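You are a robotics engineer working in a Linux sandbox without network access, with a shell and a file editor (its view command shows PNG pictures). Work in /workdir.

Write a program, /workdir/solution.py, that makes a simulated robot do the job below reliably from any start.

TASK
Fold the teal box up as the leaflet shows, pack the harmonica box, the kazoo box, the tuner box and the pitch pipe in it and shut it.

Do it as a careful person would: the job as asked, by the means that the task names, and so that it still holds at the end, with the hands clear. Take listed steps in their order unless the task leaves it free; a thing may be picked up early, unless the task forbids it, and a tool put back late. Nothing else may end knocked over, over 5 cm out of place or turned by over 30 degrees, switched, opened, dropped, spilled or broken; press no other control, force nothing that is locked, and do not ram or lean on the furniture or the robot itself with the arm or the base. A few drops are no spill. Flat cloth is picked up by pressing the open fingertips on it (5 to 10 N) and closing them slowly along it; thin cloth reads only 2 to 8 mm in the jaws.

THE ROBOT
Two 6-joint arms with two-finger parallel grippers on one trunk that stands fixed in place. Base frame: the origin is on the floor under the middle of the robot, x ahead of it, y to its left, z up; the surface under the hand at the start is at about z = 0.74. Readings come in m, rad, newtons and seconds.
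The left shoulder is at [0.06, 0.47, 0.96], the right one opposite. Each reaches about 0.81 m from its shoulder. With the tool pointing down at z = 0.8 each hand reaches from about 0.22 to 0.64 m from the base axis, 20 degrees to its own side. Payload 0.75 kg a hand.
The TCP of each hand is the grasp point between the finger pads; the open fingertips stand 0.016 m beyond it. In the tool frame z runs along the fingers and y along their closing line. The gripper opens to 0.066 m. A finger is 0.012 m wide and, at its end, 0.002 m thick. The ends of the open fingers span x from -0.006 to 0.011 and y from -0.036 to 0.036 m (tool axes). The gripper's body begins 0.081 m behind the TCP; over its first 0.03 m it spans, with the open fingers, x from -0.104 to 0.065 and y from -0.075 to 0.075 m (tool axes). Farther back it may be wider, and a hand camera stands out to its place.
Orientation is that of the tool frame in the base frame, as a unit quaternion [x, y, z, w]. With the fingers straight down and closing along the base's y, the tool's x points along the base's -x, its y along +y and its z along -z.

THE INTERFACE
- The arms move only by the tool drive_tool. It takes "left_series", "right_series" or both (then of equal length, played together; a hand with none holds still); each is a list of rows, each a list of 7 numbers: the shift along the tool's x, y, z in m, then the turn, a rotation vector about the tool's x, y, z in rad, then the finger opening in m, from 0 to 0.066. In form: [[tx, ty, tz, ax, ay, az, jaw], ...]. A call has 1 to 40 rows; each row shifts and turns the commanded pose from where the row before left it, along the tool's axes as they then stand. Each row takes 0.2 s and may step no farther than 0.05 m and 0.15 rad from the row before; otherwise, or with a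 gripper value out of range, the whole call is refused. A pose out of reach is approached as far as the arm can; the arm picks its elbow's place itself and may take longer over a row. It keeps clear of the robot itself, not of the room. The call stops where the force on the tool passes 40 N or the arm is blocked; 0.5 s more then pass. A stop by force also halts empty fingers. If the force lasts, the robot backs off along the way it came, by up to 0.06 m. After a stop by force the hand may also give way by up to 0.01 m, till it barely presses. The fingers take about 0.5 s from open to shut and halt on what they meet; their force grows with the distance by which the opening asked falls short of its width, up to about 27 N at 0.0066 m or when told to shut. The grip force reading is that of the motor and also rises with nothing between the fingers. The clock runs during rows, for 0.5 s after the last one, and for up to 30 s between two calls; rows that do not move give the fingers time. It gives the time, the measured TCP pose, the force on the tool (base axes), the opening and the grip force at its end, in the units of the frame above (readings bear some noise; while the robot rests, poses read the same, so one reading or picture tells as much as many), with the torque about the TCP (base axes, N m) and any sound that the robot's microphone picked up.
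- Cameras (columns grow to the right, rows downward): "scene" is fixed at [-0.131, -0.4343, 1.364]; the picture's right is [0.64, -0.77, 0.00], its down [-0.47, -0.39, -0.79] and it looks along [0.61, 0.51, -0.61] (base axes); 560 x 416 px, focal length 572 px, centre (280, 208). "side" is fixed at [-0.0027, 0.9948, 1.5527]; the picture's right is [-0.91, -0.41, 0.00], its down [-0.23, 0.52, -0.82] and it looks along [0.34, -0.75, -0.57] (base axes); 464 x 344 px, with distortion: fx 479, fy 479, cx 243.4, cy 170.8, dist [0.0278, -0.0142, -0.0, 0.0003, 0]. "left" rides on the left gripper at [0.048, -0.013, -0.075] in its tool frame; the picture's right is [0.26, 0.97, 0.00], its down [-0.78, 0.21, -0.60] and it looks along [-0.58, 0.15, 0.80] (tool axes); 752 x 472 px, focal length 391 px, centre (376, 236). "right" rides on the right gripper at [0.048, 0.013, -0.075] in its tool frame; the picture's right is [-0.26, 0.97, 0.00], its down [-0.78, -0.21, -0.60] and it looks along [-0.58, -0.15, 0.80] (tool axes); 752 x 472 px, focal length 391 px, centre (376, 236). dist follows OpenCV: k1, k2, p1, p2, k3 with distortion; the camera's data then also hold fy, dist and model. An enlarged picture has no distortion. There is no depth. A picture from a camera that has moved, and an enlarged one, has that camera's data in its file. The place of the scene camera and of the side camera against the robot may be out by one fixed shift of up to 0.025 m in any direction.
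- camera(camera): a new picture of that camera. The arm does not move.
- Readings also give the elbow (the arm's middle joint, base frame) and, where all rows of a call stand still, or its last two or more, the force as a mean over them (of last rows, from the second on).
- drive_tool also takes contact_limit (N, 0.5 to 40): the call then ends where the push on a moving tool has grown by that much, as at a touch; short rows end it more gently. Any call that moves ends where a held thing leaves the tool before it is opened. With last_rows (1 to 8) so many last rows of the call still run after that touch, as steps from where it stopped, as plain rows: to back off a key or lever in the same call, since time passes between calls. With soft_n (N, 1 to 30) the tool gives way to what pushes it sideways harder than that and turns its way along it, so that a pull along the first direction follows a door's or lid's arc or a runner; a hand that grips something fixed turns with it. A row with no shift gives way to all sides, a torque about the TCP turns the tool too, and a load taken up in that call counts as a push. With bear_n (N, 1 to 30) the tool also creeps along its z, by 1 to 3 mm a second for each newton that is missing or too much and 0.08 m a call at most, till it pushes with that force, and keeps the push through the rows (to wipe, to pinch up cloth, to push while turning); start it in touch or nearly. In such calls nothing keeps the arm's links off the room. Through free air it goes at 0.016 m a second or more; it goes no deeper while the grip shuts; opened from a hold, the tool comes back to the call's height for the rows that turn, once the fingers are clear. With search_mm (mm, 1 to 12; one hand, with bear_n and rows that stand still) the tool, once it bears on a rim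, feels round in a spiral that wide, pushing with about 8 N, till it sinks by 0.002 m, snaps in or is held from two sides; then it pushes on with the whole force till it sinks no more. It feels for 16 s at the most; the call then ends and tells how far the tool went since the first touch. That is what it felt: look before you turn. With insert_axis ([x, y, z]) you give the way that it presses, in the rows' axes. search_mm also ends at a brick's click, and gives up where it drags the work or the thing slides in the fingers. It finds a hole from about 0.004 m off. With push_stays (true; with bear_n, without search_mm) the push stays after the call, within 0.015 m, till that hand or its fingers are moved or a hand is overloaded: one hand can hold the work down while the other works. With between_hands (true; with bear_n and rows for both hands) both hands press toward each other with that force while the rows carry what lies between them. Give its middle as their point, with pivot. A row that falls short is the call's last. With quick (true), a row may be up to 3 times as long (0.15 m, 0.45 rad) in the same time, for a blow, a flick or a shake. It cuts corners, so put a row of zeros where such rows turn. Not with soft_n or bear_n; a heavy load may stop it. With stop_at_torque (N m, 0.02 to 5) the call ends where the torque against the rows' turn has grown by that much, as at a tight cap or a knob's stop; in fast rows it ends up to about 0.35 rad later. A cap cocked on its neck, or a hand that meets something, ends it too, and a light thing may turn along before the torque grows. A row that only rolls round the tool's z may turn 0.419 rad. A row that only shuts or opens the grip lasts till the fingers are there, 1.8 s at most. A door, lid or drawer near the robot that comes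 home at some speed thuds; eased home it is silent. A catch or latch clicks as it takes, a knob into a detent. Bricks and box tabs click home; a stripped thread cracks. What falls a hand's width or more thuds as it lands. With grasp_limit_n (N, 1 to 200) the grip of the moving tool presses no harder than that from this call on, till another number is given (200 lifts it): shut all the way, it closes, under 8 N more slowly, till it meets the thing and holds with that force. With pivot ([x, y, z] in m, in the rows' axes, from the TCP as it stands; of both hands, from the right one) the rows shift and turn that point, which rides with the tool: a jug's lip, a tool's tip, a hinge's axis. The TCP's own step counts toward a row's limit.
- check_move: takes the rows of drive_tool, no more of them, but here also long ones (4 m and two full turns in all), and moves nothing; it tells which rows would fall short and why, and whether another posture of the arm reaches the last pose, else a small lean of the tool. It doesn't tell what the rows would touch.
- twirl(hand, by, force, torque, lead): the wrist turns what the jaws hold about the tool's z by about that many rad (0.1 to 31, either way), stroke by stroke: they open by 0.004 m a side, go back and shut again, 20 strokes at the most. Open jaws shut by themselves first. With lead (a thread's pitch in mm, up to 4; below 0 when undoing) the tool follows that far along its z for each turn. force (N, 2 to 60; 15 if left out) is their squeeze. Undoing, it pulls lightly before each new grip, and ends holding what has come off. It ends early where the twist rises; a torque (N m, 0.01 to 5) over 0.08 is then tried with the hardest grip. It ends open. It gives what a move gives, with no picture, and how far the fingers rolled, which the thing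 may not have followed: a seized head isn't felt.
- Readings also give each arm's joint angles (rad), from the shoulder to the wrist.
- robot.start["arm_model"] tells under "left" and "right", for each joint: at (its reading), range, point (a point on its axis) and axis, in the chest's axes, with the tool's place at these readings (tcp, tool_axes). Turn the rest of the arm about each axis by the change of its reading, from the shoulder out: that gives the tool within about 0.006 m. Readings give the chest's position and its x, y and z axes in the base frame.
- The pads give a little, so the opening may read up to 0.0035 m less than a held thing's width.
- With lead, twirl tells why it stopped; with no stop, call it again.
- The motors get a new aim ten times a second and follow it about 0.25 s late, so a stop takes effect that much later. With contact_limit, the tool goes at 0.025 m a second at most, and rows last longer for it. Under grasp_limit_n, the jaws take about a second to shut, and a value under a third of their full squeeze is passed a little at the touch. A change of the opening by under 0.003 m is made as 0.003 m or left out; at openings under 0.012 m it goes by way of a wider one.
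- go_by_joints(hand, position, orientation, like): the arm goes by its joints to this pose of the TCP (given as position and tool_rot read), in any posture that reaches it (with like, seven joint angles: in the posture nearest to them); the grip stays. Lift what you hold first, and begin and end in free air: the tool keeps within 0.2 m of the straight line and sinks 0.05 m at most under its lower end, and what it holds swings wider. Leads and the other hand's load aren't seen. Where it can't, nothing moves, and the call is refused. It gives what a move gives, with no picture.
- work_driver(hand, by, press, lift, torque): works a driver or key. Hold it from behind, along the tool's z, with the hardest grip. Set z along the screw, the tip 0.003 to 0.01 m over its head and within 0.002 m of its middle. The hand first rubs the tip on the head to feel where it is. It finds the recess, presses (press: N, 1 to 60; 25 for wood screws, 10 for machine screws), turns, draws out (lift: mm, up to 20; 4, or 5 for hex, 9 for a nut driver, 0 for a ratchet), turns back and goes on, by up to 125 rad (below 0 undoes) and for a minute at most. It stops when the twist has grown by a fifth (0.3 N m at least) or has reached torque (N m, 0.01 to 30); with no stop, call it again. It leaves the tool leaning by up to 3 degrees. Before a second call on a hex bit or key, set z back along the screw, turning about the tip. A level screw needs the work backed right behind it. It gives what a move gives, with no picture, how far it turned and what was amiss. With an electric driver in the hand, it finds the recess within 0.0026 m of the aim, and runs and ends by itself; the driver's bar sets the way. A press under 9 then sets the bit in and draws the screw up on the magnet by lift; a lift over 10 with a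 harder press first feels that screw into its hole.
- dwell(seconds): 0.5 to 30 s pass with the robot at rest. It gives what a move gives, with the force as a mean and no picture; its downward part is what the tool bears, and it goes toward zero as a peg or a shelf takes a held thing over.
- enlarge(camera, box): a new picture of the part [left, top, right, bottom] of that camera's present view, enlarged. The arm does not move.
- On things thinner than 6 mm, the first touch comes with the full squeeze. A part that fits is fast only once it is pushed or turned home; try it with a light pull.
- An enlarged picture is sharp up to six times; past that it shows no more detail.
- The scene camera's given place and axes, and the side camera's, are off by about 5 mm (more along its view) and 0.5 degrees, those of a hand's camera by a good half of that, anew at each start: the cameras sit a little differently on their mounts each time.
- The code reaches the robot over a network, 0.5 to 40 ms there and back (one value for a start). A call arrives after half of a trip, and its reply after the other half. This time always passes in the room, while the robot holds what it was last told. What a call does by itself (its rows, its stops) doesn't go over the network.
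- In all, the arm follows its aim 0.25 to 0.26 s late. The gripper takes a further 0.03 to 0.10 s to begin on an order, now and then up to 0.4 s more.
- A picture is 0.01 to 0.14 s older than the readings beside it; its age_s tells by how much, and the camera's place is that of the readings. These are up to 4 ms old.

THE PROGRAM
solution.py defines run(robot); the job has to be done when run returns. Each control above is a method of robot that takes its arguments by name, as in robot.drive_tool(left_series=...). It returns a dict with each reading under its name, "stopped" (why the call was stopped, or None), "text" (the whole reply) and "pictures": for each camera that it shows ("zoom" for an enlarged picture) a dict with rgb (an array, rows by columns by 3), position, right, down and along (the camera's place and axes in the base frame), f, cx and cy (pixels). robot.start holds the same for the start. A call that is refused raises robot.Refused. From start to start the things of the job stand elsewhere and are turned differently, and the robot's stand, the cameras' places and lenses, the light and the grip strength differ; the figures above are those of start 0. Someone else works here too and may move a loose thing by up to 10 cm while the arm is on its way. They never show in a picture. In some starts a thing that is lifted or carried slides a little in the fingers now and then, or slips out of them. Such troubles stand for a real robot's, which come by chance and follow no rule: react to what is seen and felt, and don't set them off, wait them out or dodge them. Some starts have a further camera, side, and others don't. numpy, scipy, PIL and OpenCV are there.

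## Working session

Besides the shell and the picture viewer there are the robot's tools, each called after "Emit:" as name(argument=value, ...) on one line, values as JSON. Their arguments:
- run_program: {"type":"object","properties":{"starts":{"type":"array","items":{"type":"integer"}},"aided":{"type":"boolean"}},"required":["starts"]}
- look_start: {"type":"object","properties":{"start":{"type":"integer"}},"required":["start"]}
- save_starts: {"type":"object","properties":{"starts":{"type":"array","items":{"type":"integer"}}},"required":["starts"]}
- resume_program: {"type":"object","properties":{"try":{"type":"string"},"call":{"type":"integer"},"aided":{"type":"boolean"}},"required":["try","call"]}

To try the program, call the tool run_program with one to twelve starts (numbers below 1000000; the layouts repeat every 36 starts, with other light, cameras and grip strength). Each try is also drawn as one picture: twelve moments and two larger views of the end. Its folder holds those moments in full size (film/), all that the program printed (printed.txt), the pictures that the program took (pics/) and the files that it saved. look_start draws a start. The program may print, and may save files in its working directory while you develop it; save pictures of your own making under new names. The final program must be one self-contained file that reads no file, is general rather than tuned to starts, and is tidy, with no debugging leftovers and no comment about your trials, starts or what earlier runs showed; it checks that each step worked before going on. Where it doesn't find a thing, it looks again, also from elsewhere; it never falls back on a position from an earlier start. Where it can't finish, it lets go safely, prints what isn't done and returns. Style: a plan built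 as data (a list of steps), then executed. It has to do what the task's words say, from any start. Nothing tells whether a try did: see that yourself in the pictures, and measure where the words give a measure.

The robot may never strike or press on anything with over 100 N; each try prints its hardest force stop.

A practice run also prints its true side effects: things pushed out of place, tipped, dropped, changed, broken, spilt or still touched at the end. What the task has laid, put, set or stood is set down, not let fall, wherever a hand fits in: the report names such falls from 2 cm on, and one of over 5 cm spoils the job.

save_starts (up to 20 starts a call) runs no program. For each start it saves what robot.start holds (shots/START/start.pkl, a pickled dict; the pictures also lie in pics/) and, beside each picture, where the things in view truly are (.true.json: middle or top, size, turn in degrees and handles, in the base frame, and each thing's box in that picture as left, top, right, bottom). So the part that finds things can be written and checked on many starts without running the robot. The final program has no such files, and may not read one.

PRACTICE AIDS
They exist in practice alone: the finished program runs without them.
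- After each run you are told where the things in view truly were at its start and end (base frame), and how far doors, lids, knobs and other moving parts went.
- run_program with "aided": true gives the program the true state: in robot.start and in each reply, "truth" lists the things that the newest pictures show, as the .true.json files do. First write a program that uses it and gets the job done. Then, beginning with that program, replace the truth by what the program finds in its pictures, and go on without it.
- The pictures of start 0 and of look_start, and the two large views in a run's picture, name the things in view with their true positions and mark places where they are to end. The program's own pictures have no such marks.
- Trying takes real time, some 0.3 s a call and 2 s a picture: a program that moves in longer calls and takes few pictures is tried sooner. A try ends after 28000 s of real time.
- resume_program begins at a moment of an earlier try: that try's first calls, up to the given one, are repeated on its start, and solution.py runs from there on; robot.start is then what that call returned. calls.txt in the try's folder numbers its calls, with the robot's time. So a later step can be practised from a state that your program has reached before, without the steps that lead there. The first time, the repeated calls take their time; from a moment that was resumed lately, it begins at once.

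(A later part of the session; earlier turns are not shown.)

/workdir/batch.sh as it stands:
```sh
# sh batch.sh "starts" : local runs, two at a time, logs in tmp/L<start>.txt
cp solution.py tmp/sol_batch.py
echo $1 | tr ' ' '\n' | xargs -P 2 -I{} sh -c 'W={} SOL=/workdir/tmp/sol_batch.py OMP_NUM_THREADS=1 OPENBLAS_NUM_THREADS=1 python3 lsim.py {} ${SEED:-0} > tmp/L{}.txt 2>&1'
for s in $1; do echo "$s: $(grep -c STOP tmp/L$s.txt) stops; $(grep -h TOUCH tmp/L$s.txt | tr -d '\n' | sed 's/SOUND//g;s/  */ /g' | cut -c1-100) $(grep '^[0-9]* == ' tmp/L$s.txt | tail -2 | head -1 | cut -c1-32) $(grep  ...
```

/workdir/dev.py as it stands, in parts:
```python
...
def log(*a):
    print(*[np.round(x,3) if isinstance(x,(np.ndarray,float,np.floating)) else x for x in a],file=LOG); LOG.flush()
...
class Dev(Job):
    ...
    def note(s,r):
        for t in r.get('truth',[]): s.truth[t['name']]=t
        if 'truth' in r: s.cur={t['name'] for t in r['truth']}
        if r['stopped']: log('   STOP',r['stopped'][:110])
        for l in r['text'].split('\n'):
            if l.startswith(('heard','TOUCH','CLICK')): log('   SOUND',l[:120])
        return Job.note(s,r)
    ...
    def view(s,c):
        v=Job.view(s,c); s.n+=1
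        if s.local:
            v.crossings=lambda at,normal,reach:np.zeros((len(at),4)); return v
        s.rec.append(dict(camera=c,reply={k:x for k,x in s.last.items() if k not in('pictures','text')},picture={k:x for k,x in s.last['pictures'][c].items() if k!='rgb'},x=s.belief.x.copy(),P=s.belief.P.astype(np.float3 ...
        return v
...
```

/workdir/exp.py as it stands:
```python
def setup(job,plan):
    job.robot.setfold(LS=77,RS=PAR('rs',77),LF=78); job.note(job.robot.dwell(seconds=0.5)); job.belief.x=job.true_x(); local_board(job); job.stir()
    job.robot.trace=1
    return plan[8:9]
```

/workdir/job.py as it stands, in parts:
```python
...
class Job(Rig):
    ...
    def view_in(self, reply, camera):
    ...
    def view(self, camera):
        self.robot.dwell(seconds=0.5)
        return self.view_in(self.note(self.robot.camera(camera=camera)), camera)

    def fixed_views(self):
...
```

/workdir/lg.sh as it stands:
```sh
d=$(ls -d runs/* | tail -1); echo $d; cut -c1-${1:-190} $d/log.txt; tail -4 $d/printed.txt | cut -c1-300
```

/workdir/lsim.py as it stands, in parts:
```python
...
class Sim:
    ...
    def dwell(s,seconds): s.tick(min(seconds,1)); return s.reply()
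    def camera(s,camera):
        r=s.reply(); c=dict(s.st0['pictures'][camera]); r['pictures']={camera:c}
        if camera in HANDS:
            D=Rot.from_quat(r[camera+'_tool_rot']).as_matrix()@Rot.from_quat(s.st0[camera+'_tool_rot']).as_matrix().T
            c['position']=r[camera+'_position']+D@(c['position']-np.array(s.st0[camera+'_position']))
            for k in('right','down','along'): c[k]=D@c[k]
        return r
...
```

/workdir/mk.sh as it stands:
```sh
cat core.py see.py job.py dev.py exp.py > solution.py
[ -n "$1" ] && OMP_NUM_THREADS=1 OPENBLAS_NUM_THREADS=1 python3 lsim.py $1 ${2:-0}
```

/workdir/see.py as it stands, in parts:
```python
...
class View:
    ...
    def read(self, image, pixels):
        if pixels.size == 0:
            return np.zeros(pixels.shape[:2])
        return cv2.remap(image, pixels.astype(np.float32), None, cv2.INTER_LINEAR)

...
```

```bash
cd /workdir && BOX="(0.375,0.195,0)" sh mk.sh 2 2>&1 | cut -c1-220 | head -60
```

```text
  row 0 t7.1 LS=77 RS=77 LF=78 gap 66.0 
  row 1 t7.3 LS=77 RS=77 LF=78 gap 66.0 
  row 2 t7.5 LS=77 RS=77 LF=78 gap 66.0 
  row 3 t7.7 LS=77 RS=77 LF=78 gap 66.0 
  row 4 t7.9 LS=77 RS=77 LF=78 gap 66.0 
  row 5 t8.1 LS=77 RS=77 LF=78 gap 66.0 
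  row 6 t8.3 LS=77 RS=77 LF=78 gap 66.0 
  row 7 t8.5 LS=77 RS=77 LF=78 gap 66.0 
  row 8 t8.7 LS=77 RS=77 LF=78 gap 66.0 
  row 9 t8.9 LS=77 RS=77 LF=78 gap 66.0 
  row 0 t10.1 LS=77 RS=77 LF=78 gap 66.0 
  row 1 t10.3 LS=77 RS=77 LF=78 gap 66.0 
  row 2 t10.5 LS=77 RS=77 LF=78 gap 66.0 
  row 3 t10.7 LS=77 RS=77 LF=78 gap 66.0 
  row 4 t10.9 LS=77 RS=77 LF=78 gap 66.0 
  row 5 t11.1 LS=77 RS=77 LF=78 gap 66.0 
  row 6 t11.3 LS=77 RS=77 LF=78 gap 66.0 
  row 7 t11.5 LS=77 RS=77 LF=78 gap 66.0 
  row 8 t11.7 LS=77 RS=77 LF=78 gap 66.0 
  row 9 t11.9 LS=77 RS=77 LF=78 gap 66.0 
  row 10 t12.1 LS=77 RS=77 LF=78 gap 66.0 
  row 11 t12.3 LS=77 RS=77 LF=78 gap 66.0 
  row 12 t12.5 LS=77 RS=77 LF=78 gap 66.0 
  row 13 t12.7 LS=77 RS=77 LF=78 gap 66.0 
  row 14 t12.9 LS=77 RS=77 LF=78 gap 66.0 
  row 0 t13.6 LS=77 RS=77 LF=78 gap -0.0 
  row 1 t13.8 LS=77 RS=77 LF=78 gap -0.0 
  row 2 t14.0 LS=77 RS=77 LF=78 gap -0.0 
  row 3 t14.2 LS=77 RS=77 LF=78 gap -0.0 
  row 4 t14.4 LS=77 RS=77 LF=78 gap -0.0 
  row 5 t14.6 LS=77 RS=77 LF=78 gap -0.0 
  row 6 t14.8 LS=77 RS=77 LF=78 gap -0.0 
  row 7 t15.0 LS=77 RS=77 LF=78 gap -0.0 
  row 8 t15.2 LS=77 RS=77 LF=78 gap -0.0 
  row 9 t15.4 LS=77 RS=77 LF=78 gap -0.0 
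  row 10 t15.6 LS=77 RS=77 LF=78 gap -0.0 
  row 0 t16.3 LS=77 RS=77 LF=78 gap -0.0 
  row 1 t16.5 LS=77 RS=77 LF=78 gap -0.0 
  row 2 t16.7 LS=77 RS=77 LF=78 gap -0.0 
  row 0 t17.4 LS=77 RS=77 LF=78 gap -0.0 
  row 0 t18.1 LS=77 RS=77 LF=78 gap -0.0 
  row 0 t18.8 LS=77 RS=77 LF=78 gap -0.0 
  row 1 t19.0 LS=77 RS=77 LF=78 gap -0.0 
  row 2 t19.2 LS=77 RS=77 LF=78 gap -0.0 table=5.9,0.3 IW/rightf1=2.9,0.2 IW/rightf-1=2.7,0.2
  row 3 t19.4 LS=77 RS=77 LF=78 gap -0.0 table=11.0,0.3 IW/rightf1=5.4,0.2 IW/rightf-1=5.1,0.2
  row 0 t20.1 LS=77 RS=77 LF=78 gap 36.0 table=13.8,0.3 IW/rightf1=6.8,0.1 IW/rightf-1=6.5,0.1
  row 1 t20.3 LS=77 RS=77 LF=78 gap 36.0 table=14.5,0.3 IW/rightf1=7.2,0.1 IW/rightf-1=6.9,0.1
  row 2 t20.5 LS=77 RS=77 LF=78 gap 36.0 table=15.1,0.2 IW/rightf1=7.5,0.1 IW/rightf-1=7.2,0.1
  row 3 t20.7 LS=77 RS=77 LF=78 gap 36.0 table=15.7,0.2 IW/rightf1=7.8,0.1 IW/rightf-1=7.5,0.1
  row 4 t20.9 LS=77 RS=77 LF=78 gap 36.0 table=16.2,0.2 IW/rightf1=8.0,0.1 IW/rightf-1=7.7,0.1
  row 5 t21.1 LS=77 RS=77 LF=78 gap 36.0 table=16.6,0.2 IW/rightf1=8.3,0.1 IW/rightf-1=7.9,0.1
  row 6 t21.3 LS=77 RS=77 LF=78 gap 36.0 table=17.0,0.2 IW/rightf1=8.5,0.1 IW/rightf-1=8.1,0.1
  row 7 t21.5 LS=77 RS=77 LF=78 gap 36.0 table=17.4,0.2 IW/rightf1=8.6,0.1 IW/rightf-1=8.3,0.1
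  row 8 t21.7 LS=77 RS=77 LF=78 gap 36.0 table=17.7,0.2 IW/rightf1=8.8,0.1 IW/rightf-1=8.4,0.1
  row 9 t21.9 LS=77 RS=77 LF=78 gap 36.0 table=17.9,0.2 IW/rightf1=8.9,0.1 IW/rightf-1=8.5,0.1
  row 10 t22.1 LS=77 RS=77 LF=78 gap 36.0 table=18.1,0.2 IW/rightf1=9.0,0.1 IW/rightf-1=8.6,0.1
  row 11 t22.3 LS=77 RS=77 LF=78 gap 36.0 table=18.3,0.2 IW/rightf1=9.1,0.1 IW/rightf-1=8.7,0.1
  row 12 t22.5 LS=77 RS=77 LF=78 gap 36.0 table=18.5,0.2 IW/rightf1=9.2,0.1 IW/rightf-1=8.8,0.1
  row 13 t22.7 LS=77 RS=77 LF=78 gap 36.0 table=18.6,0.2 IW/rightf1=9.3,0.1 IW/rightf-1=8.9,0.1
  row 14 t22.9 LS=77 RS=77 LF=78 gap 36.0 table=18.8,0.2 IW/rightf1=9.3,0.1 IW/rightf-1=8.9,0.1
```

```bash
cd /workdir && BOX="(0.375,0.195,0)" sh mk.sh 2 2>&1 | cut -c1-220 | sed -n '75,200p' | awk 'NR%2==0 || !/row/' | grep -v "^  row.*table=[0-9.]*,0.[0-9] IW/rightf1=[0-9.,]* IW/rightf-1=[0-9.,]*$" | sed 's/IW\/rightf[-1=0-9.,]*//g' | head -50
```

```text
  row 6 t29.5 LS=77 RS=80 LF=78 RF=19 gap 2.1 table=18.3,4.5 RF/leftf1=22.5,6.5 RF/leftf-1=23.9,6.8  
  row 8 t29.9 LS=77 RS=80 LF=78 RF=25 gap 2.1 table=18.3,3.8 RF/leftf1=22.3,4.6 RF/leftf-1=23.8,5.3  
  row 10 t30.3 LS=77 RS=80 LF=78 RF=32 gap 2.1 table=18.1,5.4 RF/leftf1=22.1,3.6 RF/leftf-1=23.7,4.5  
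  row 12 t30.7 LS=77 RS=79 LF=78 RF=39 gap 2.1 table=18.5,8.3 RF/leftf1=18.9,12.9 RF/leftf-1=17.1,12.0  
  row 14 t31.1 LS=77 RS=78 LF=78 RF=46 gap 2.2 table=18.3,5.4 RF/leftf1=21.4,2.6 RF/leftf-1=23.1,2.6  
  row 16 t31.5 LS=77 RS=78 LF=78 RF=52 gap 2.1 table=18.1,1.2 RF/leftf1=22.1,1.1 RF/leftf-1=23.3,1.3  
  row 18 t31.9 LS=77 RS=78 LF=78 RF=59 gap 2.2 table=18.5,4.4 RF/leftf1=21.3,1.8 RF/leftf-1=22.9,1.9  
  row 20 t32.3 LS=77 RS=78 LF=78 RF=66 gap 2.1 table=18.2,1.4 RF/leftf1=22.2,0.6 RF/leftf-1=23.3,0.2  
  row 22 t32.7 LS=77 RS=78 LF=78 RF=72 gap 2.2 table=18.7,4.1 RF/leftf1=21.3,1.6 RF/leftf-1=22.8,2.0  
  row 24 t33.1 LS=77 RS=78 LF=78 RF=79 gap 2.1 table=18.3,1.3 RF/leftf1=22.2,1.0 RF/leftf-1=23.2,0.5  
  row 26 t33.5 LS=77 RS=78 LF=78 RF=86 gap 2.1 table=18.6,3.0 RF/leftf1=22.2,0.8 RF/leftf-1=23.3,1.3  
  row 28 t33.9 LS=77 RS=78 LF=78 RF=93 gap 2.2 table=18.7,4.1 RF/leftf1=21.9,1.6 RF/leftf-1=23.2,2.2  
  row 30 t34.3 LS=77 RS=78 LF=78 RF=99 gap 2.2 table=18.7,4.3 RF/leftf1=22.0,2.2 RF/leftf-1=23.2,2.8  
  row 32 t34.7 LS=77 RS=78 LF=78 RF=106 gap 2.1 table=18.9,8.5 RF/leftf1=20.0,6.2 RF/leftf-1=17.2,5.5  
  row 34 t35.1 LS=77 RS=78 LF=78 RF=113 gap 2.1 table=18.4,3.2 RF/leftf1=22.6,3.9 RF/leftf-1=23.4,3.3  
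  row 36 t35.5 LS=77 RS=78 LF=78 RF=119 gap 2.1 table=18.8,4.3 RF/leftf1=22.4,4.9 RF/leftf-1=23.5,4.9  
  row 38 t35.9 LS=77 RS=78 LF=78 RF=126 gap 2.1 table=18.8,4.2 RF/leftf1=22.6,6.2 RF/leftf-1=23.6,6.1  
  row 1 t36.8 LS=77 RS=77 LF=78 RF=133 gap 2.1 table=18.2,3.4 RF/leftf1=19.9,10.4 RF/leftf-1=17.1,10.1  
  row 3 t37.2 LS=77 RS=76 LF=78 RF=140 gap 2.1 table=19.8,2.9 RF/leftf1=22.7,9.0 RF/leftf-1=23.8,9.1  
  row 5 t37.6 LS=77 RS=75 LF=78 RF=145 gap 2.2 table=20.7,2.3 RF/leftf1=21.8,6.4 RF/leftf-1=23.6,6.7  
  row 1 t38.8 LS=77 RS=75 LF=78 RF=145 gap 2.1 table=18.2,6.7 RF/leftf1=23.8,13.2 RF/leftf-1=24.2,13.5  
  row 3 t39.2 LS=77 RS=77 LF=78 RF=140 gap 2.0 table=18.2,4.3 RF/leftf1=24.4,10.7 RF/leftf-1=24.8,10.5  
  row 5 t39.6 LS=77 RS=78 LF=78 RF=132 gap 2.1 table=18.4,3.4 RF/leftf1=23.3,4.4 RF/leftf-1=23.6,4.8  
  row 7 t40.0 LS=77 RS=79 LF=78 RF=124 gap 2.1 table=18.7,7.3 RF/leftf1=20.6,6.8 RF/leftf-1=17.2,6.6  
  row 9 t40.4 LS=77 RS=79 LF=78 RF=116 gap 2.1 table=18.2,2.6 RF/leftf1=22.7,3.8 RF/leftf-1=22.9,4.2  
  row 11 t40.8 LS=77 RS=79 LF=78 RF=108 gap 2.2 table=18.7,2.7 RF/leftf1=22.1,1.5 RF/leftf-1=22.3,2.5  
  row 13 t41.2 LS=77 RS=79 LF=78 RF=101 gap 2.2 table=18.6,2.2 RF/leftf1=21.9,0.6 RF/leftf-1=22.1,1.5  
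  row 15 t41.6 LS=77 RS=79 LF=78 RF=93 gap 2.2 table=18.6,1.5 RF/leftf1=21.9,1.4 RF/leftf-1=22.1,0.5  
  row 17 t42.0 LS=77 RS=79 LF=78 RF=85 gap 2.1 table=18.4,4.0 RF/leftf1=22.7,1.3 RF/leftf-1=22.8,1.8  
  row 1 t48.1 LS=77 RS=78 LF=78 RF=79 gap -0.0 table=15.3,1.4  
  row 3 t48.5 LS=77 RS=77 LF=78 RF=79 gap -0.0 
  row 5 t48.9 LS=77 RS=77 LF=78 RF=79 gap -0.0 
  row 1 t49.8 LS=77 RS=77 LF=78 RF=78 gap -0.0 
  row 3 t50.2 LS=77 RS=77 LF=78 RF=78 gap -0.0 
  row 5 t50.6 LS=77 RS=77 LF=78 RF=78 gap -0.0 
  row 7 t51.0 LS=77 RS=77 LF=78 RF=78 gap -0.0 
  row 9 t51.4 LS=77 RS=77 LF=78 RF=78 gap -0.0 
  row 0 t52.3 LS=77 RS=77 LF=78 RF=78 gap 66.0 
  row 2 t52.7 LS=77 RS=77 LF=78 RF=78 gap 66.0 
  row 4 t53.1 LS=77 RS=77 LF=78 RF=78 gap 66.0 
  row 6 t53.5 LS=77 RS=77 LF=78 RF=78 gap 66.0 
  row 8 t53.9 LS=77 RS=77 LF=78 RF=78 gap 66.0 
  row 10 t54.3 LS=77 RS=77 LF=78 RF=78 gap 66.0 
  row 12 t54.7 LS=77 RS=77 LF=78 RF=78 gap 66.0 
  row 14 t55.1 LS=77 RS=77 LF=78 RF=78 gap 66.0 
  row 1 t56.5 LS=77 RS=77 LF=78 RF=78 gap 66.0 
  row 3 t56.9 LS=77 RS=77 LF=78 RF=78 gap 66.0 
  row 5 t57.3 LS=77 RS=77 LF=78 RF=78 gap 66.0 
  row 7 t57.7 LS=77 RS=77 LF=78 RF=78 gap 66.0 
  row 9 t58.1 LS=77 RS=77 LF=78 RF=78 gap 66.0 
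```

```bash
cd /workdir && echo > exp.py && sh mk.sh && (sh batch.sh "0 1 3 4 5 6 9 10 12 13 17 19" > tmp/batch1.txt 2>&1 &)
```

```text
(no output)
```

Emit:
run_program(starts=[0,1,3,4], aided=true)

```text
start 0: the program ran to its end; ended at 5 s after 6 calls; force stops 0; side effects: none; picture: runs/045_start0/film.png
truly, at the start (base frame, m): teal box middle [0.39, 0.088, 0.741], turned -11.0 degrees; harmonica box middle [0.386, -0.174, 0.759], turned -87.0 degrees; teal box inside top [0.391, 0.09, 0.743], turned -11.0 degrees; kazoo box middle [0.459, -0.167, 0.759], turned -84.0 degrees; tuner box middle [0.311, -0.18, 0.759], turned -90.0 degrees; pitch pipe middle [0.535, -0.16, 0.757], turned -85.0 degrees; goods board middle [0.426, -0.17, 0.744], turned -85.0 degrees; teal box left side middle [0.272, 0.111, 0.741], turned to 0.0 degrees (shut 90.0, open 0.0); teal box front wall middle [0.371, -0.011, 0.741], turned to -0.0 degrees (shut 90.0, open 0.0); teal box back wall middle [0.409, 0.187, 0.741], turned to -0.0 degrees (shut 90.0, open 0.0); teal box left front ear middle [0.253, 0.01, 0.741], turned to -0.0 degrees (shut 90.0, open 0.0); teal box left back ear middle [0.291, 0.209, 0.741], turned to 0.0 degrees (shut 90.0, open 0.0); teal box wall top middle [0.366, -0.038, 0.741], turned to -0.0 degrees (shut 90.0, open 0.0); teal box inner wall middle [0.361, -0.064, 0.741], turned to 0.0 degrees (shut 90.0, open 0.0); teal box right side middle [0.509, 0.065, 0.741], turned to 0.0 degrees (shut 90.0, open 0.0); teal box right front ear middle [0.489, -0.035, 0.741], turned to -0.0 degrees (shut 90.0, open 0.0)
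truly, at the end (base frame, m): teal box middle [0.39, 0.088, 0.741], turned -11.0 degrees; harmonica box middle [0.386, -0.174, 0.759], turned -87.0 degrees; teal box inside top [0.391, 0.09, 0.743], turned -11.0 degrees; kazoo box middle [0.459, -0.167, 0.759], turned -84.0 degrees; tuner box middle [0.311, -0.18, 0.759], turned -90.0 degrees; pitch pipe middle [0.535, -0.16, 0.757], turned -85.0 degrees; teal box left side middle [0.272, 0.111, 0.741], turned to 0.0 degrees (shut 90.0, open 0.0); teal box left back ear middle [0.291, 0.209, 0.741], turned to 0.0 degrees (shut 90.0, open 0.0); teal box left front ear middle [0.253, 0.01, 0.741], turned to -0.0 degrees (shut 90.0, open 0.0); teal box back wall middle [0.409, 0.187, 0.741], turned to -0.0 degrees (shut 90.0, open 0.0); goods board middle [0.426, -0.17, 0.744], turned -85.0 degrees; teal box left lid wing middle [0.32, 0.305, 0.741], turned to 0.0 degrees (shut 90.0, open 0.0); teal box front wall middle [0.371, -0.011, 0.741], turned to -0.0 degrees (shut 90.0, open 0.0); teal box wall top middle [0.366, -0.038, 0.741], turned to -0.0 degrees (shut 90.0, open 0.0); teal box inner wall middle [0.361, -0.064, 0.741], turned to 0.0 degrees (shut 90.0, open 0.0); teal box lid middle [0.427, 0.281, 0.741], turned to 0.0 degrees (shut 90.0, open 0.0)
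truly, parts that move: teal box left side turns from 90 (shut) to 0 (open) degrees: 0 at the start, 0 to 0 on the way, 0 at the end; teal box front wall turns from 90 (shut) to 0 (open) degrees: -0 at the start, -0 to -0 on the way, -0 at the end; teal box back wall turns from 90 (shut) to 0 (open) degrees: -0 at the start, -0 to -0 on the way, -0 at the end; teal box left front ear turns from 90 (shut) to 0 (open) degrees: -0 at the start, -0 to -0 on the way, -0 at the end; teal box left back ear turns from 90 (shut) to 0 (open) degrees: 0 at the start, 0 to 0 on the way, 0 at the end; teal box wall top turns from 90 (shut) to 0 (open) degrees: -0 at the start, -0 to -0 on the way, -0 at the end; teal box inner wall turns from 90 (shut) to 0 (open) degrees: 0 at the start, 0 to 0 on the way, 0 at the end; teal box right side turns from 90 (shut) to 0 (open) degrees: 0 at the start, 0 to 0 on the way, 0 at the end

start 1: the program ran to its end; ended at 5 s after 6 calls; force stops 0; side effects: none; picture: runs/045_start1/film.png
truly, at the start (base frame, m): teal box middle [0.447, 0.097, 0.741], turned 31.0 degrees; harmonica box middle [0.436, -0.191, 0.759], turned -112.0 degrees; teal box inside top [0.446, 0.098, 0.743], turned 31.0 degrees; kazoo box middle [0.504, -0.216, 0.759], turned -109.0 degrees; tuner box middle [0.365, -0.165, 0.759], turned -115.0 degrees; pitch pipe middle [0.577, -0.243, 0.757], turned -110.0 degrees; teal box left side middle [0.343, 0.035, 0.741], turned to 0.0 degrees (shut 90.0, open 0.0); teal box left back ear middle [0.293, 0.122, 0.741], turned to 0.0 degrees (shut 90.0, open 0.0); goods board middle [0.473, -0.205, 0.744], turned -110.0 degrees; teal box left front ear middle [0.395, -0.053, 0.741], turned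 to -0.0 degrees (shut 90.0, open 0.0); teal box left lid wing middle [0.251, 0.212, 0.741], turned to 0.0 degrees (shut 90.0, open 0.0); teal box back wall middle [0.396, 0.184, 0.741], turned to -0.0 degrees (shut 90.0, open 0.0); teal box front wall middle [0.498, 0.01, 0.741], turned to -0.0 degrees (shut 90.0, open 0.0); teal box lid middle [0.348, 0.266, 0.741], turned to -0.0 degrees (shut 90.0, open 0.0); teal box wall top middle [0.512, -0.014, 0.741], turned to -0.0 degrees (shut 90.0, open 0.0); teal box inner wall middle [0.526, -0.037, 0.741], turned to -0.0 degrees (shut 90.0, open 0.0)
truly, at the end (base frame, m): teal box middle [0.447, 0.097, 0.741], turned 31.0 degrees; harmonica box middle [0.436, -0.191, 0.759], turned -112.0 degrees; teal box inside top [0.446, 0.098, 0.743], turned 31.0 degrees; kazoo box middle [0.504, -0.216, 0.759], turned -109.0 degrees; tuner box middle [0.365, -0.165, 0.759], turned -115.0 degrees; pitch pipe middle [0.577, -0.243, 0.757], turned -110.0 degrees; teal box left back ear middle [0.293, 0.122, 0.741], turned to 0.0 degrees (shut 90.0, open 0.0); teal box back wall middle [0.396, 0.184, 0.741], turned to -0.0 degrees (shut 90.0, open 0.0); teal box left lid wing middle [0.251, 0.212, 0.741], turned to 0.0 degrees (shut 90.0, open 0.0); teal box left side middle [0.343, 0.035, 0.741], turned to 0.0 degrees (shut 90.0, open 0.0); teal box lid middle [0.348, 0.266, 0.741], turned to -0.0 degrees (shut 90.0, open 0.0); goods board middle [0.473, -0.205, 0.744], turned -110.0 degrees; teal box right back ear middle [0.5, 0.244, 0.741], turned to 0.0 degrees (shut 90.0, open 0.0); teal box lid flap middle [0.301, 0.344, 0.741], turned to 0.0 degrees (shut 90.0, open 0.0); teal box right lid wing middle [0.441, 0.324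, 0.741], turned to 0.0 degrees (shut 90.0, open 0.0); teal box left front ear middle [0.395, -0.053, 0.741], turned to -0.0 degrees (shut 90.0, open 0.0)
truly, parts that move: teal box left side turns from 90 (shut) to 0 (open) degrees: 0 at the start, 0 to 0 on the way, 0 at the end; teal box left back ear turns from 90 (shut) to 0 (open) degrees: 0 at the start, 0 to 0 on the way, 0 at the end; teal box left front ear turns from 90 (shut) to 0 (open) degrees: -0 at the start, -0 to -0 on the way, -0 at the end; teal box left lid wing turns from 90 (shut) to 0 (open) degrees: 0 at the start, 0 to 0 on the way, 0 at the end; teal box back wall turns from 90 (shut) to 0 (open) degrees: -0 at the start, -0 to -0 on the way, -0 at the end; teal box front wall turns from 90 (shut) to 0 (open) degrees: -0 at the start, -0 to -0 on the way, -0 at the end; teal box lid turns from 90 (shut) to 0 (open) degrees: -0 at the start, -0 to -0 on the way, -0 at the end; teal box wall top turns from 90 (shut) to 0 (open) degrees: -0 at the start, -0 to -0 on the way, -0 at the end

start 3: the program ran to its end; ended at 5 s after 6 calls; force stops 0; side effects: none; picture: runs/045_start3/film.png
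truly, at the start (base frame, m): teal box middle [0.475, 0.16, 0.741], turned -37.0 degrees; harmonica box middle [0.507, -0.142, 0.759], turned -87.0 degrees; teal box inside top [0.476, 0.161, 0.743], turned -37.0 degrees; kazoo box middle [0.58, -0.136, 0.759], turned -84.0 degrees; tuner box middle [0.432, -0.149, 0.759], turned -90.0 degrees; pitch pipe middle [0.656, -0.129, 0.757], turned -85.0 degrees; teal box left front ear middle [0.317, 0.152, 0.741], turned to -0.0 degrees (shut 90.0, open 0.0); teal box wall top middle [0.397, 0.058, 0.741], turned to -0.0 degrees (shut 90.0, open 0.0); teal box front wall middle [0.413, 0.08, 0.741], turned to -0.0 degrees (shut 90.0, open 0.0); teal box inner wall middle [0.38, 0.037, 0.741], turned to -0.0 degrees (shut 90.0, open 0.0); teal box left side middle [0.379, 0.233, 0.741], turned to 0.0 degrees (shut 90.0, open 0.0); teal box left back ear middle [0.44, 0.312, 0.741], turned to 0.0 degrees (shut 90.0, open 0.0); teal box right front ear middle [0.508, 0.005, 0.741], turned to -0.0 degrees (shut 90.0, open 0.0); teal box back wall middle [0.536, 0.239, 0.741], turned to -0.0 degrees (shut 90.0, open 0.0); goods board middle [0.547, -0.139, 0.744], turned -85.0 degrees; teal box right side middle [0.57, 0.086, 0.741], turned to 0.0 degrees (shut 90.0, open 0.0)
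truly, at the end (base frame, m): teal box middle [0.475, 0.16, 0.741], turned -37.0 degrees; harmonica box middle [0.507, -0.142, 0.759], turned -87.0 degrees; teal box inside top [0.476, 0.161, 0.743], turned -37.0 degrees; kazoo box middle [0.58, -0.136, 0.759], turned -84.0 degrees; tuner box middle [0.432, -0.149, 0.759], turned -90.0 degrees; pitch pipe middle [0.656, -0.129, 0.757], turned -85.0 degrees; teal box left front ear middle [0.317, 0.152, 0.741], turned to -0.0 degrees (shut 90.0, open 0.0); teal box left side middle [0.379, 0.233, 0.741], turned to 0.0 degrees (shut 90.0, open 0.0); teal box front wall middle [0.413, 0.08, 0.741], turned to -0.0 degrees (shut 90.0, open 0.0); teal box wall top middle [0.397, 0.058, 0.741], turned to -0.0 degrees (shut 90.0, open 0.0); teal box inner wall middle [0.38, 0.037, 0.741], turned to -0.0 degrees (shut 90.0, open 0.0); teal box left back ear middle [0.44, 0.312, 0.741], turned to 0.0 degrees (shut 90.0, open 0.0); teal box back wall middle [0.536, 0.239, 0.741], turned to -0.0 degrees (shut 90.0, open 0.0); teal box right front ear middle [0.508, 0.005, 0.741], turned to -0.0 degrees (shut 90.0, open 0.0); goods board middle [0.547, -0.139, 0.744], turned -85.0 degrees; teal box right side middle [0.57, 0.086, 0.741], turned to 0.0 degrees (shut 90.0, open 0.0)
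truly, parts that move: teal box left front ear turns from 90 (shut) to 0 (open) degrees: -0 at the start, -0 to -0 on the way, -0 at the end; teal box wall top turns from 90 (shut) to 0 (open) degrees: -0 at the start, -0 to -0 on the way, -0 at the end; teal box front wall turns from 90 (shut) to 0 (open) degrees: -0 at the start, -0 to -0 on the way, -0 at the end; teal box inner wall turns from 90 (shut) to 0 (open) degrees: -0 at the start, -0 to -0 on the way, -0 at the end; teal box left side turns from 90 (shut) to 0 (open) degrees: 0 at the start, 0 to 0 on the way, 0 at the end; teal box left back ear turns from 90 (shut) to 0 (open) degrees: 0 at the start, 0 to 0 on the way, 0 at the end; teal box right front ear turns from 90 (shut) to 0 (open) degrees: -0 at the start, -0 to -0 on the way, -0 at the end; teal box back wall turns from 90 (shut) to 0 (open) degrees: -0 at the start, -0 to -0 on the way, -0 at the end

start 4: the program ran to its end; ended at 5 s after 6 calls; force stops 0; side effects: none; picture: runs/045_start4/film.png
truly, at the start (base frame, m): teal box middle [0.423, 0.163, 0.741], turned 20.0 degrees; harmonica box middle [0.446, -0.137, 0.759], turned -105.0 degrees; teal box inside top [0.423, 0.164, 0.743], turned 20.0 degrees; kazoo box middle [0.517, -0.154, 0.759], turned -102.0 degrees; tuner box middle [0.373, -0.119, 0.759], turned -108.0 degrees; pitch pipe middle [0.592, -0.172, 0.757], turned -104.0 degrees; teal box left side middle [0.31, 0.122, 0.741], turned to 0.0 degrees (shut 90.0, open 0.0); teal box left front ear middle [0.345, 0.025, 0.741], turned to -0.0 degrees (shut 90.0, open 0.0); goods board middle [0.485, -0.146, 0.744], turned -104.0 degrees; teal box left back ear middle [0.276, 0.216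, 0.741], turned to 0.0 degrees (shut 90.0, open 0.0); teal box front wall middle [0.458, 0.068, 0.741], turned to -0.0 degrees (shut 90.0, open 0.0); teal box wall top middle [0.467, 0.042, 0.741], turned to -0.0 degrees (shut 90.0, open 0.0); teal box inner wall middle [0.476, 0.017, 0.741], turned to 0.0 degrees (shut 90.0, open 0.0); teal box back wall middle [0.389, 0.257, 0.741], turned to -0.0 degrees (shut 90.0, open 0.0); teal box left lid wing middle [0.252, 0.313, 0.741], turned to 0.0 degrees (shut 90.0, open 0.0); teal box right side middle [0.537, 0.204, 0.741], turned to 0.0 degrees (shut 90.0, open 0.0)
truly, at the end (base frame, m): teal box middle [0.423, 0.163, 0.741], turned 20.0 degrees; harmonica box middle [0.446, -0.137, 0.759], turned -105.0 degrees; teal box inside top [0.423, 0.164, 0.743], turned 20.0 degrees; kazoo box middle [0.517, -0.154, 0.759], turned -102.0 degrees; tuner box middle [0.373, -0.119, 0.759], turned -108.0 degrees; pitch pipe middle [0.592, -0.172, 0.757], turned -104.0 degrees; teal box left back ear middle [0.276, 0.216, 0.741], turned to 0.0 degrees (shut 90.0, open 0.0); teal box left side middle [0.31, 0.122, 0.741], turned to 0.0 degrees (shut 90.0, open 0.0); teal box back wall middle [0.389, 0.257, 0.741], turned to -0.0 degrees (shut 90.0, open 0.0); teal box left lid wing middle [0.252, 0.313, 0.741], turned to 0.0 degrees (shut 90.0, open 0.0); teal box left front ear middle [0.345, 0.025, 0.741], turned to -0.0 degrees (shut 90.0, open 0.0); teal box lid middle [0.357, 0.347, 0.741], turned to 0.0 degrees (shut 90.0, open 0.0); teal box front wall middle [0.458, 0.068, 0.741], turned to -0.0 degrees (shut 90.0, open 0.0); teal box wall top middle [0.467, 0.042, 0.741], turned to -0.0 degrees (shut 90.0, open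 0.0); teal box right back ear middle [0.503, 0.298, 0.741], turned to 0.0 degrees (shut 90.0, open 0.0); goods board middle [0.485, -0.146, 0.744], turned -104.0 degrees
truly, parts that move: teal box left side turns from 90 (shut) to 0 (open) degrees: 0 at the start, 0 to 0 on the way, 0 at the end; teal box left front ear turns from 90 (shut) to 0 (open) degrees: -0 at the start, -0 to -0 on the way, -0 at the end; teal box left back ear turns from 90 (shut) to 0 (open) degrees: 0 at the start, 0 to 0 on the way, 0 at the end; teal box front wall turns from 90 (shut) to 0 (open) degrees: -0 at the start, -0 to -0 on the way, -0 at the end; teal box wall top turns from 90 (shut) to 0 (open) degrees: -0 at the start, -0 to -0 on the way, -0 at the end; teal box inner wall turns from 90 (shut) to 0 (open) degrees: 0 at the start, 0 to 0 on the way, 0 at the end; teal box back wall turns from 90 (shut) to 0 (open) degrees: -0 at the start, -0 to -0 on the way, -0 at the end; teal box left lid wing turns from 90 (shut) to 0 (open) degrees: 0 at the start, 0 to 0 on the way, 0 at the end
```

```bash
cd /workdir && cat runs/045_start0/log.txt runs/045_start1/log.txt | cut -c1-400; cat runs/045_start0/calls.txt | cut -c1-150; cat runs/045_start0/printed.txt | tail -5 | cut -c1-300
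```

```text
0 == 0 find the blank box 390,88,-11 
spot box [-0.048 -0.084  0.   ] -12 0.633
0 == 1 sight the left hand box 390,88,-11 
FAILED run:1574 | calibrate:797 | look:1539 | look:692 | view:1513 | view:678 | view_in:670 KeyError('left_position')
4 == END box 390,88,-11 
left [0. 0. 0. 0. 0. 0. 0. 0. 0. 0. 0. 0.]
right [0. 0. 0. 0. 0. 0. 0. 0. 0. 0. 0. 0.]
0 == 0 find the blank box 447,97,31 
spot box [-0.006 -0.06   0.   ] 32 0.685
0 == 1 sight the left hand box 447,97,31 
FAILED run:1574 | calibrate:797 | look:1539 | look:692 | view:1513 | view:678 | view_in:670 KeyError('left_position')
4 == END box 447,97,31 
left [0. 0. 0. 0. 0. 0. 0. 0. 0. 0. 0. 0.]
right [0. 0. 0. 0. 0. 0. 0. 0. 0. 0. 0. 0.]
1 0.7 s check_move
2 2.0 s drive_tool
3 2.0 s check_move
4 4.4 s drive_tool
5 5.4 s dwell
6 5.4 s camera
```

```bash
cd /workdir && python3 - <<'E'
s=open('job.py').read()
s=s.replace("""        self.robot.dwell(seconds=0.5)
        return self.view_in(self.note(self.robot.camera(camera=camera)), camera)
""","""        self.note(self.robot.dwell(seconds=0.5))
        return self.view_in({**self.last, **self.note(self.robot.camera(camera=camera))}, camera)
""")
open('job.py','w').write(s)
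s=open('dev.py').read()
s=s.replace("        if r['stopped']: log(","        if r.get('pictures'): s.pics=r['pictures']\n        if r['stopped']: log(")
s=s.replace("s.last['pictures'][c].items()","s.pics[c].items()")
s=s.replace("LAST=99","LAST=5")
open('dev.py','w').write(s)
E
sh mk.sh; cat tmp/batch1.txt
```

```text
cat: tmp/batch1.txt: No such file or directory
```

Emit:
run_program(starts=[1], aided=true)

```text
start 1: the program ran to its end; ended at 190 s after 214 calls; force stops 0; side effects: none; picture: runs/046_start1/film.png
truly, at the start (base frame, m): teal box middle [0.447, 0.097, 0.741], turned 31.0 degrees; harmonica box middle [0.436, -0.191, 0.759], turned -112.0 degrees; teal box inside top [0.446, 0.098, 0.743], turned 31.0 degrees; kazoo box middle [0.504, -0.216, 0.759], turned -109.0 degrees; tuner box middle [0.365, -0.165, 0.759], turned -115.0 degrees; pitch pipe middle [0.577, -0.243, 0.757], turned -110.0 degrees; teal box left side middle [0.343, 0.035, 0.741], turned to 0.0 degrees (shut 90.0, open 0.0); teal box left back ear middle [0.293, 0.122, 0.741], turned to 0.0 degrees (shut 90.0, open 0.0); goods board middle [0.473, -0.205, 0.744], turned -110.0 degrees; teal box left front ear middle [0.395, -0.053, 0.741], turned to -0.0 degrees (shut 90.0, open 0.0); teal box left lid wing middle [0.251, 0.212, 0.741], turned to 0.0 degrees (shut 90.0, open 0.0); teal box back wall middle [0.396, 0.184, 0.741], turned to -0.0 degrees (shut 90.0, open 0.0); teal box front wall middle [0.498, 0.01, 0.741], turned to -0.0 degrees (shut 90.0, open 0.0); teal box lid middle [0.348, 0.266, 0.741], turned to -0.0 degrees (shut 90.0, open 0.0); teal box wall top middle [0.512, -0.014, 0.741], turned to -0.0 degrees (shut 90.0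, open 0.0); teal box inner wall middle [0.526, -0.037, 0.741], turned to -0.0 degrees (shut 90.0, open 0.0)
truly, at the end (base frame, m): teal box middle [0.427, 0.11, 0.741], turned 30.0 degrees; harmonica box middle [0.436, -0.191, 0.759], turned -112.0 degrees; teal box inside top [0.426, 0.111, 0.743], turned 30.0 degrees; kazoo box middle [0.504, -0.216, 0.759], turned -109.0 degrees; tuner box middle [0.365, -0.165, 0.759], turned -115.0 degrees; pitch pipe middle [0.577, -0.243, 0.757], turned -110.0 degrees; teal box left back ear middle [0.287, 0.145, 0.765], turned to -10.6 degrees (shut 90.0, open 0.0); teal box left side middle [0.34, 0.061, 0.766], turned to 83.5 degrees (shut 90.0, open 0.0); teal box back wall middle [0.377, 0.198, 0.741], turned to 0.0 degrees (shut 90.0, open 0.0); teal box left lid wing middle [0.232, 0.228, 0.742], turned to 0.0 degrees (shut 90.0, open 0.0); teal box left front ear middle [0.386, -0.03, 0.765], turned to -10.4 degrees (shut 90.0, open 0.0); teal box lid middle [0.329, 0.28, 0.741], turned to -0.0 degrees (shut 90.0, open 0.0); teal box front wall middle [0.477, 0.022, 0.742], turned to 0.3 degrees (shut 90.0, open 0.0); teal box wall top middle [0.49, -0.001, 0.742], turned to -0.0 degrees (shut 90.0, open 0.0); teal box right back ear middle [0.482, 0.257, 0.742], turned to 0.2 degrees (shut 90.0, open 0.0); teal box right side middle [0.531, 0.17, 0.742], turned to 0.2 degrees (shut 90.0, open 0.0)
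truly, parts that move: teal box left side turns from 90 (shut) to 0 (open) degrees: 0 at the start, 0 to 147.2 on the way, 83.5 at the end; teal box left back ear turns from 90 (shut) to 0 (open) degrees: 0 at the start, -25.9 to 0.2 on the way, -10.6 at the end; teal box left front ear turns from 90 (shut) to 0 (open) degrees: -0 at the start, -25.6 to -0 on the way, -10.4 at the end; teal box left lid wing turns from 90 (shut) to 0 (open) degrees: 0 at the start, 0 to 0 on the way, 0 at the end; teal box back wall turns from 90 (shut) to 0 (open) degrees: -0 at the start, -0 to 0.1 on the way, 0 at the end; teal box front wall turns from 90 (shut) to 0 (open) degrees: -0 at the start, -0 to 0.3 on the way, 0.3 at the end; teal box lid turns from 90 (shut) to 0 (open) degrees: -0 at the start, -0.1 to -0 on the way, -0 at the end; teal box wall top turns from 90 (shut) to 0 (open) degrees: -0 at the start, -0 to -0 on the way, -0 at the end
```

```bash
cd /workdir && sh lg.sh 170; cat tmp/batch1.txt
```

```text
runs/046_start1
0 == 0 find the blank box 447,97,31 
spot box [-0.006 -0.06   0.   ] 32 0.685
0 == 1 sight the left hand box 447,97,31 
5 look1 l 176/178 |  sd5.3 err 0,-5,-2 
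8 look2 l 128/133 |  sd2.7 err 2,-1,-1 
12 look3 l 163/163 |  sd2.2 err 1,-2,-1 
20 look4 l 100/102 |  sd1.8 err 1,-2,-1 
unreachable view (-60, 100)
24 look5 l 80/84 |  sd1.1 err 1,-2,-1 
24 == 2 sight the right hand box 447,97,31 
30 look6 r 201/210 |  sd2.9 err 6,3,-0 
34 look7 r 137/139 |  sd2.6 err 4,2,-0 
40 look8 r 216/295 |  sd2.4 err 4,1,-0 
44 look9 r 171/174 |  sd1.1 err 4,1,-0 
49 look10 r 189/194 |  sd1.4 err 4,2,-0 
49 == 3 find the board box 447,97,31 
board [ 0.    -0.048  0.   ] -18 0.506
board [ 0.018 -0.015  0.   ] -2 0.655
board at [ 0.478 -0.203] -20 err [5. 2.] 0.0 edge -0.091
61 == 4 draw the blank near box 447,97,31 
65 look15 l 91/95 |  sd1.2 err 4,2,-0 
drag [0.451 0.099] [0.441 0.119] [-0.012  0.   ] [0.   0.08]
78 look16 l 96/99 box 436,110,31 |  sd1.1 err 4,3,-0 
78 == 5 raise the left side box 436,110,31 
80 look17 l 155/157 | LS=0~0.1 sd1.0 err 3,3,-0 
    touch z 1.1 press 16 F 22 u -2.0 gap 61.0 of 60.7 grip 9
100   fold 38 LS=39 gap 57.5 of 58.6
106 look18 l 114/116 LS=14 | LS=14~0.9 sd1.2 err 5,-1,0 
    touch z 1.7 press 21 F 24 u -0.5 gap 59.5 of 60.8 grip 9
121   fold 66 LS=70 gap 50.5 of 52.9
127 look19 l 110/112 LS=25 | LS=24~0.7 sd1.3 err 6,-1,0 
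    touch z 1.7 press 21 F 24 u 0.2 gap 59.0 of 59.1 grip 5
141   fold 78 LS=83 gap 45.0 of 48.9
148 look20 l 106/107 LS=35 | LS=35~0.5 sd1.3 err 3,1,0 
    touch z 2.1 press 22 F 24 u -0.4 gap 55.8 of 60.8 grip 3
161   fold 101 box 433,113,30 LS=108 gap 33.0 of 39.4
167 look21 l 104/104 LS=55 | LS=55~0.6 sd1.3 err 5,-1,-0 
181   laid 152 box 426,110,30 LS=147 LF=-21 LB=-21 
190 look22 l 175/176 LS=84 LF=-10 LB=-11 | LS=83~0.3 sd1.1 err 3,2,-0 
190 == END box 427,110,30 LS=84 LF=-10 LB=-11 
left [-11.4  -3.3   2.9   5.3  -1.1  38.3   1.2   0.8  -0.1  -4.2  -2.5  -0.7]
right [ -9.8  -1.6   0.4  26.8 -16.7  25.9   5.7   3.5  -2.4  -0.7   0.5   0.1]
cat: tmp/batch1.txt: No such file or directory
```

```bash
cd /workdir && echo true >> mk.sh && sed -i 's/^LAST=5/LAST=99/' dev.py && sh mk.sh && (nohup sh batch.sh "0 1 3 4 5 6 9 10 12 13 17 19" > tmp/batch1.txt 2>&1 &)
```

```text
(no output)
```

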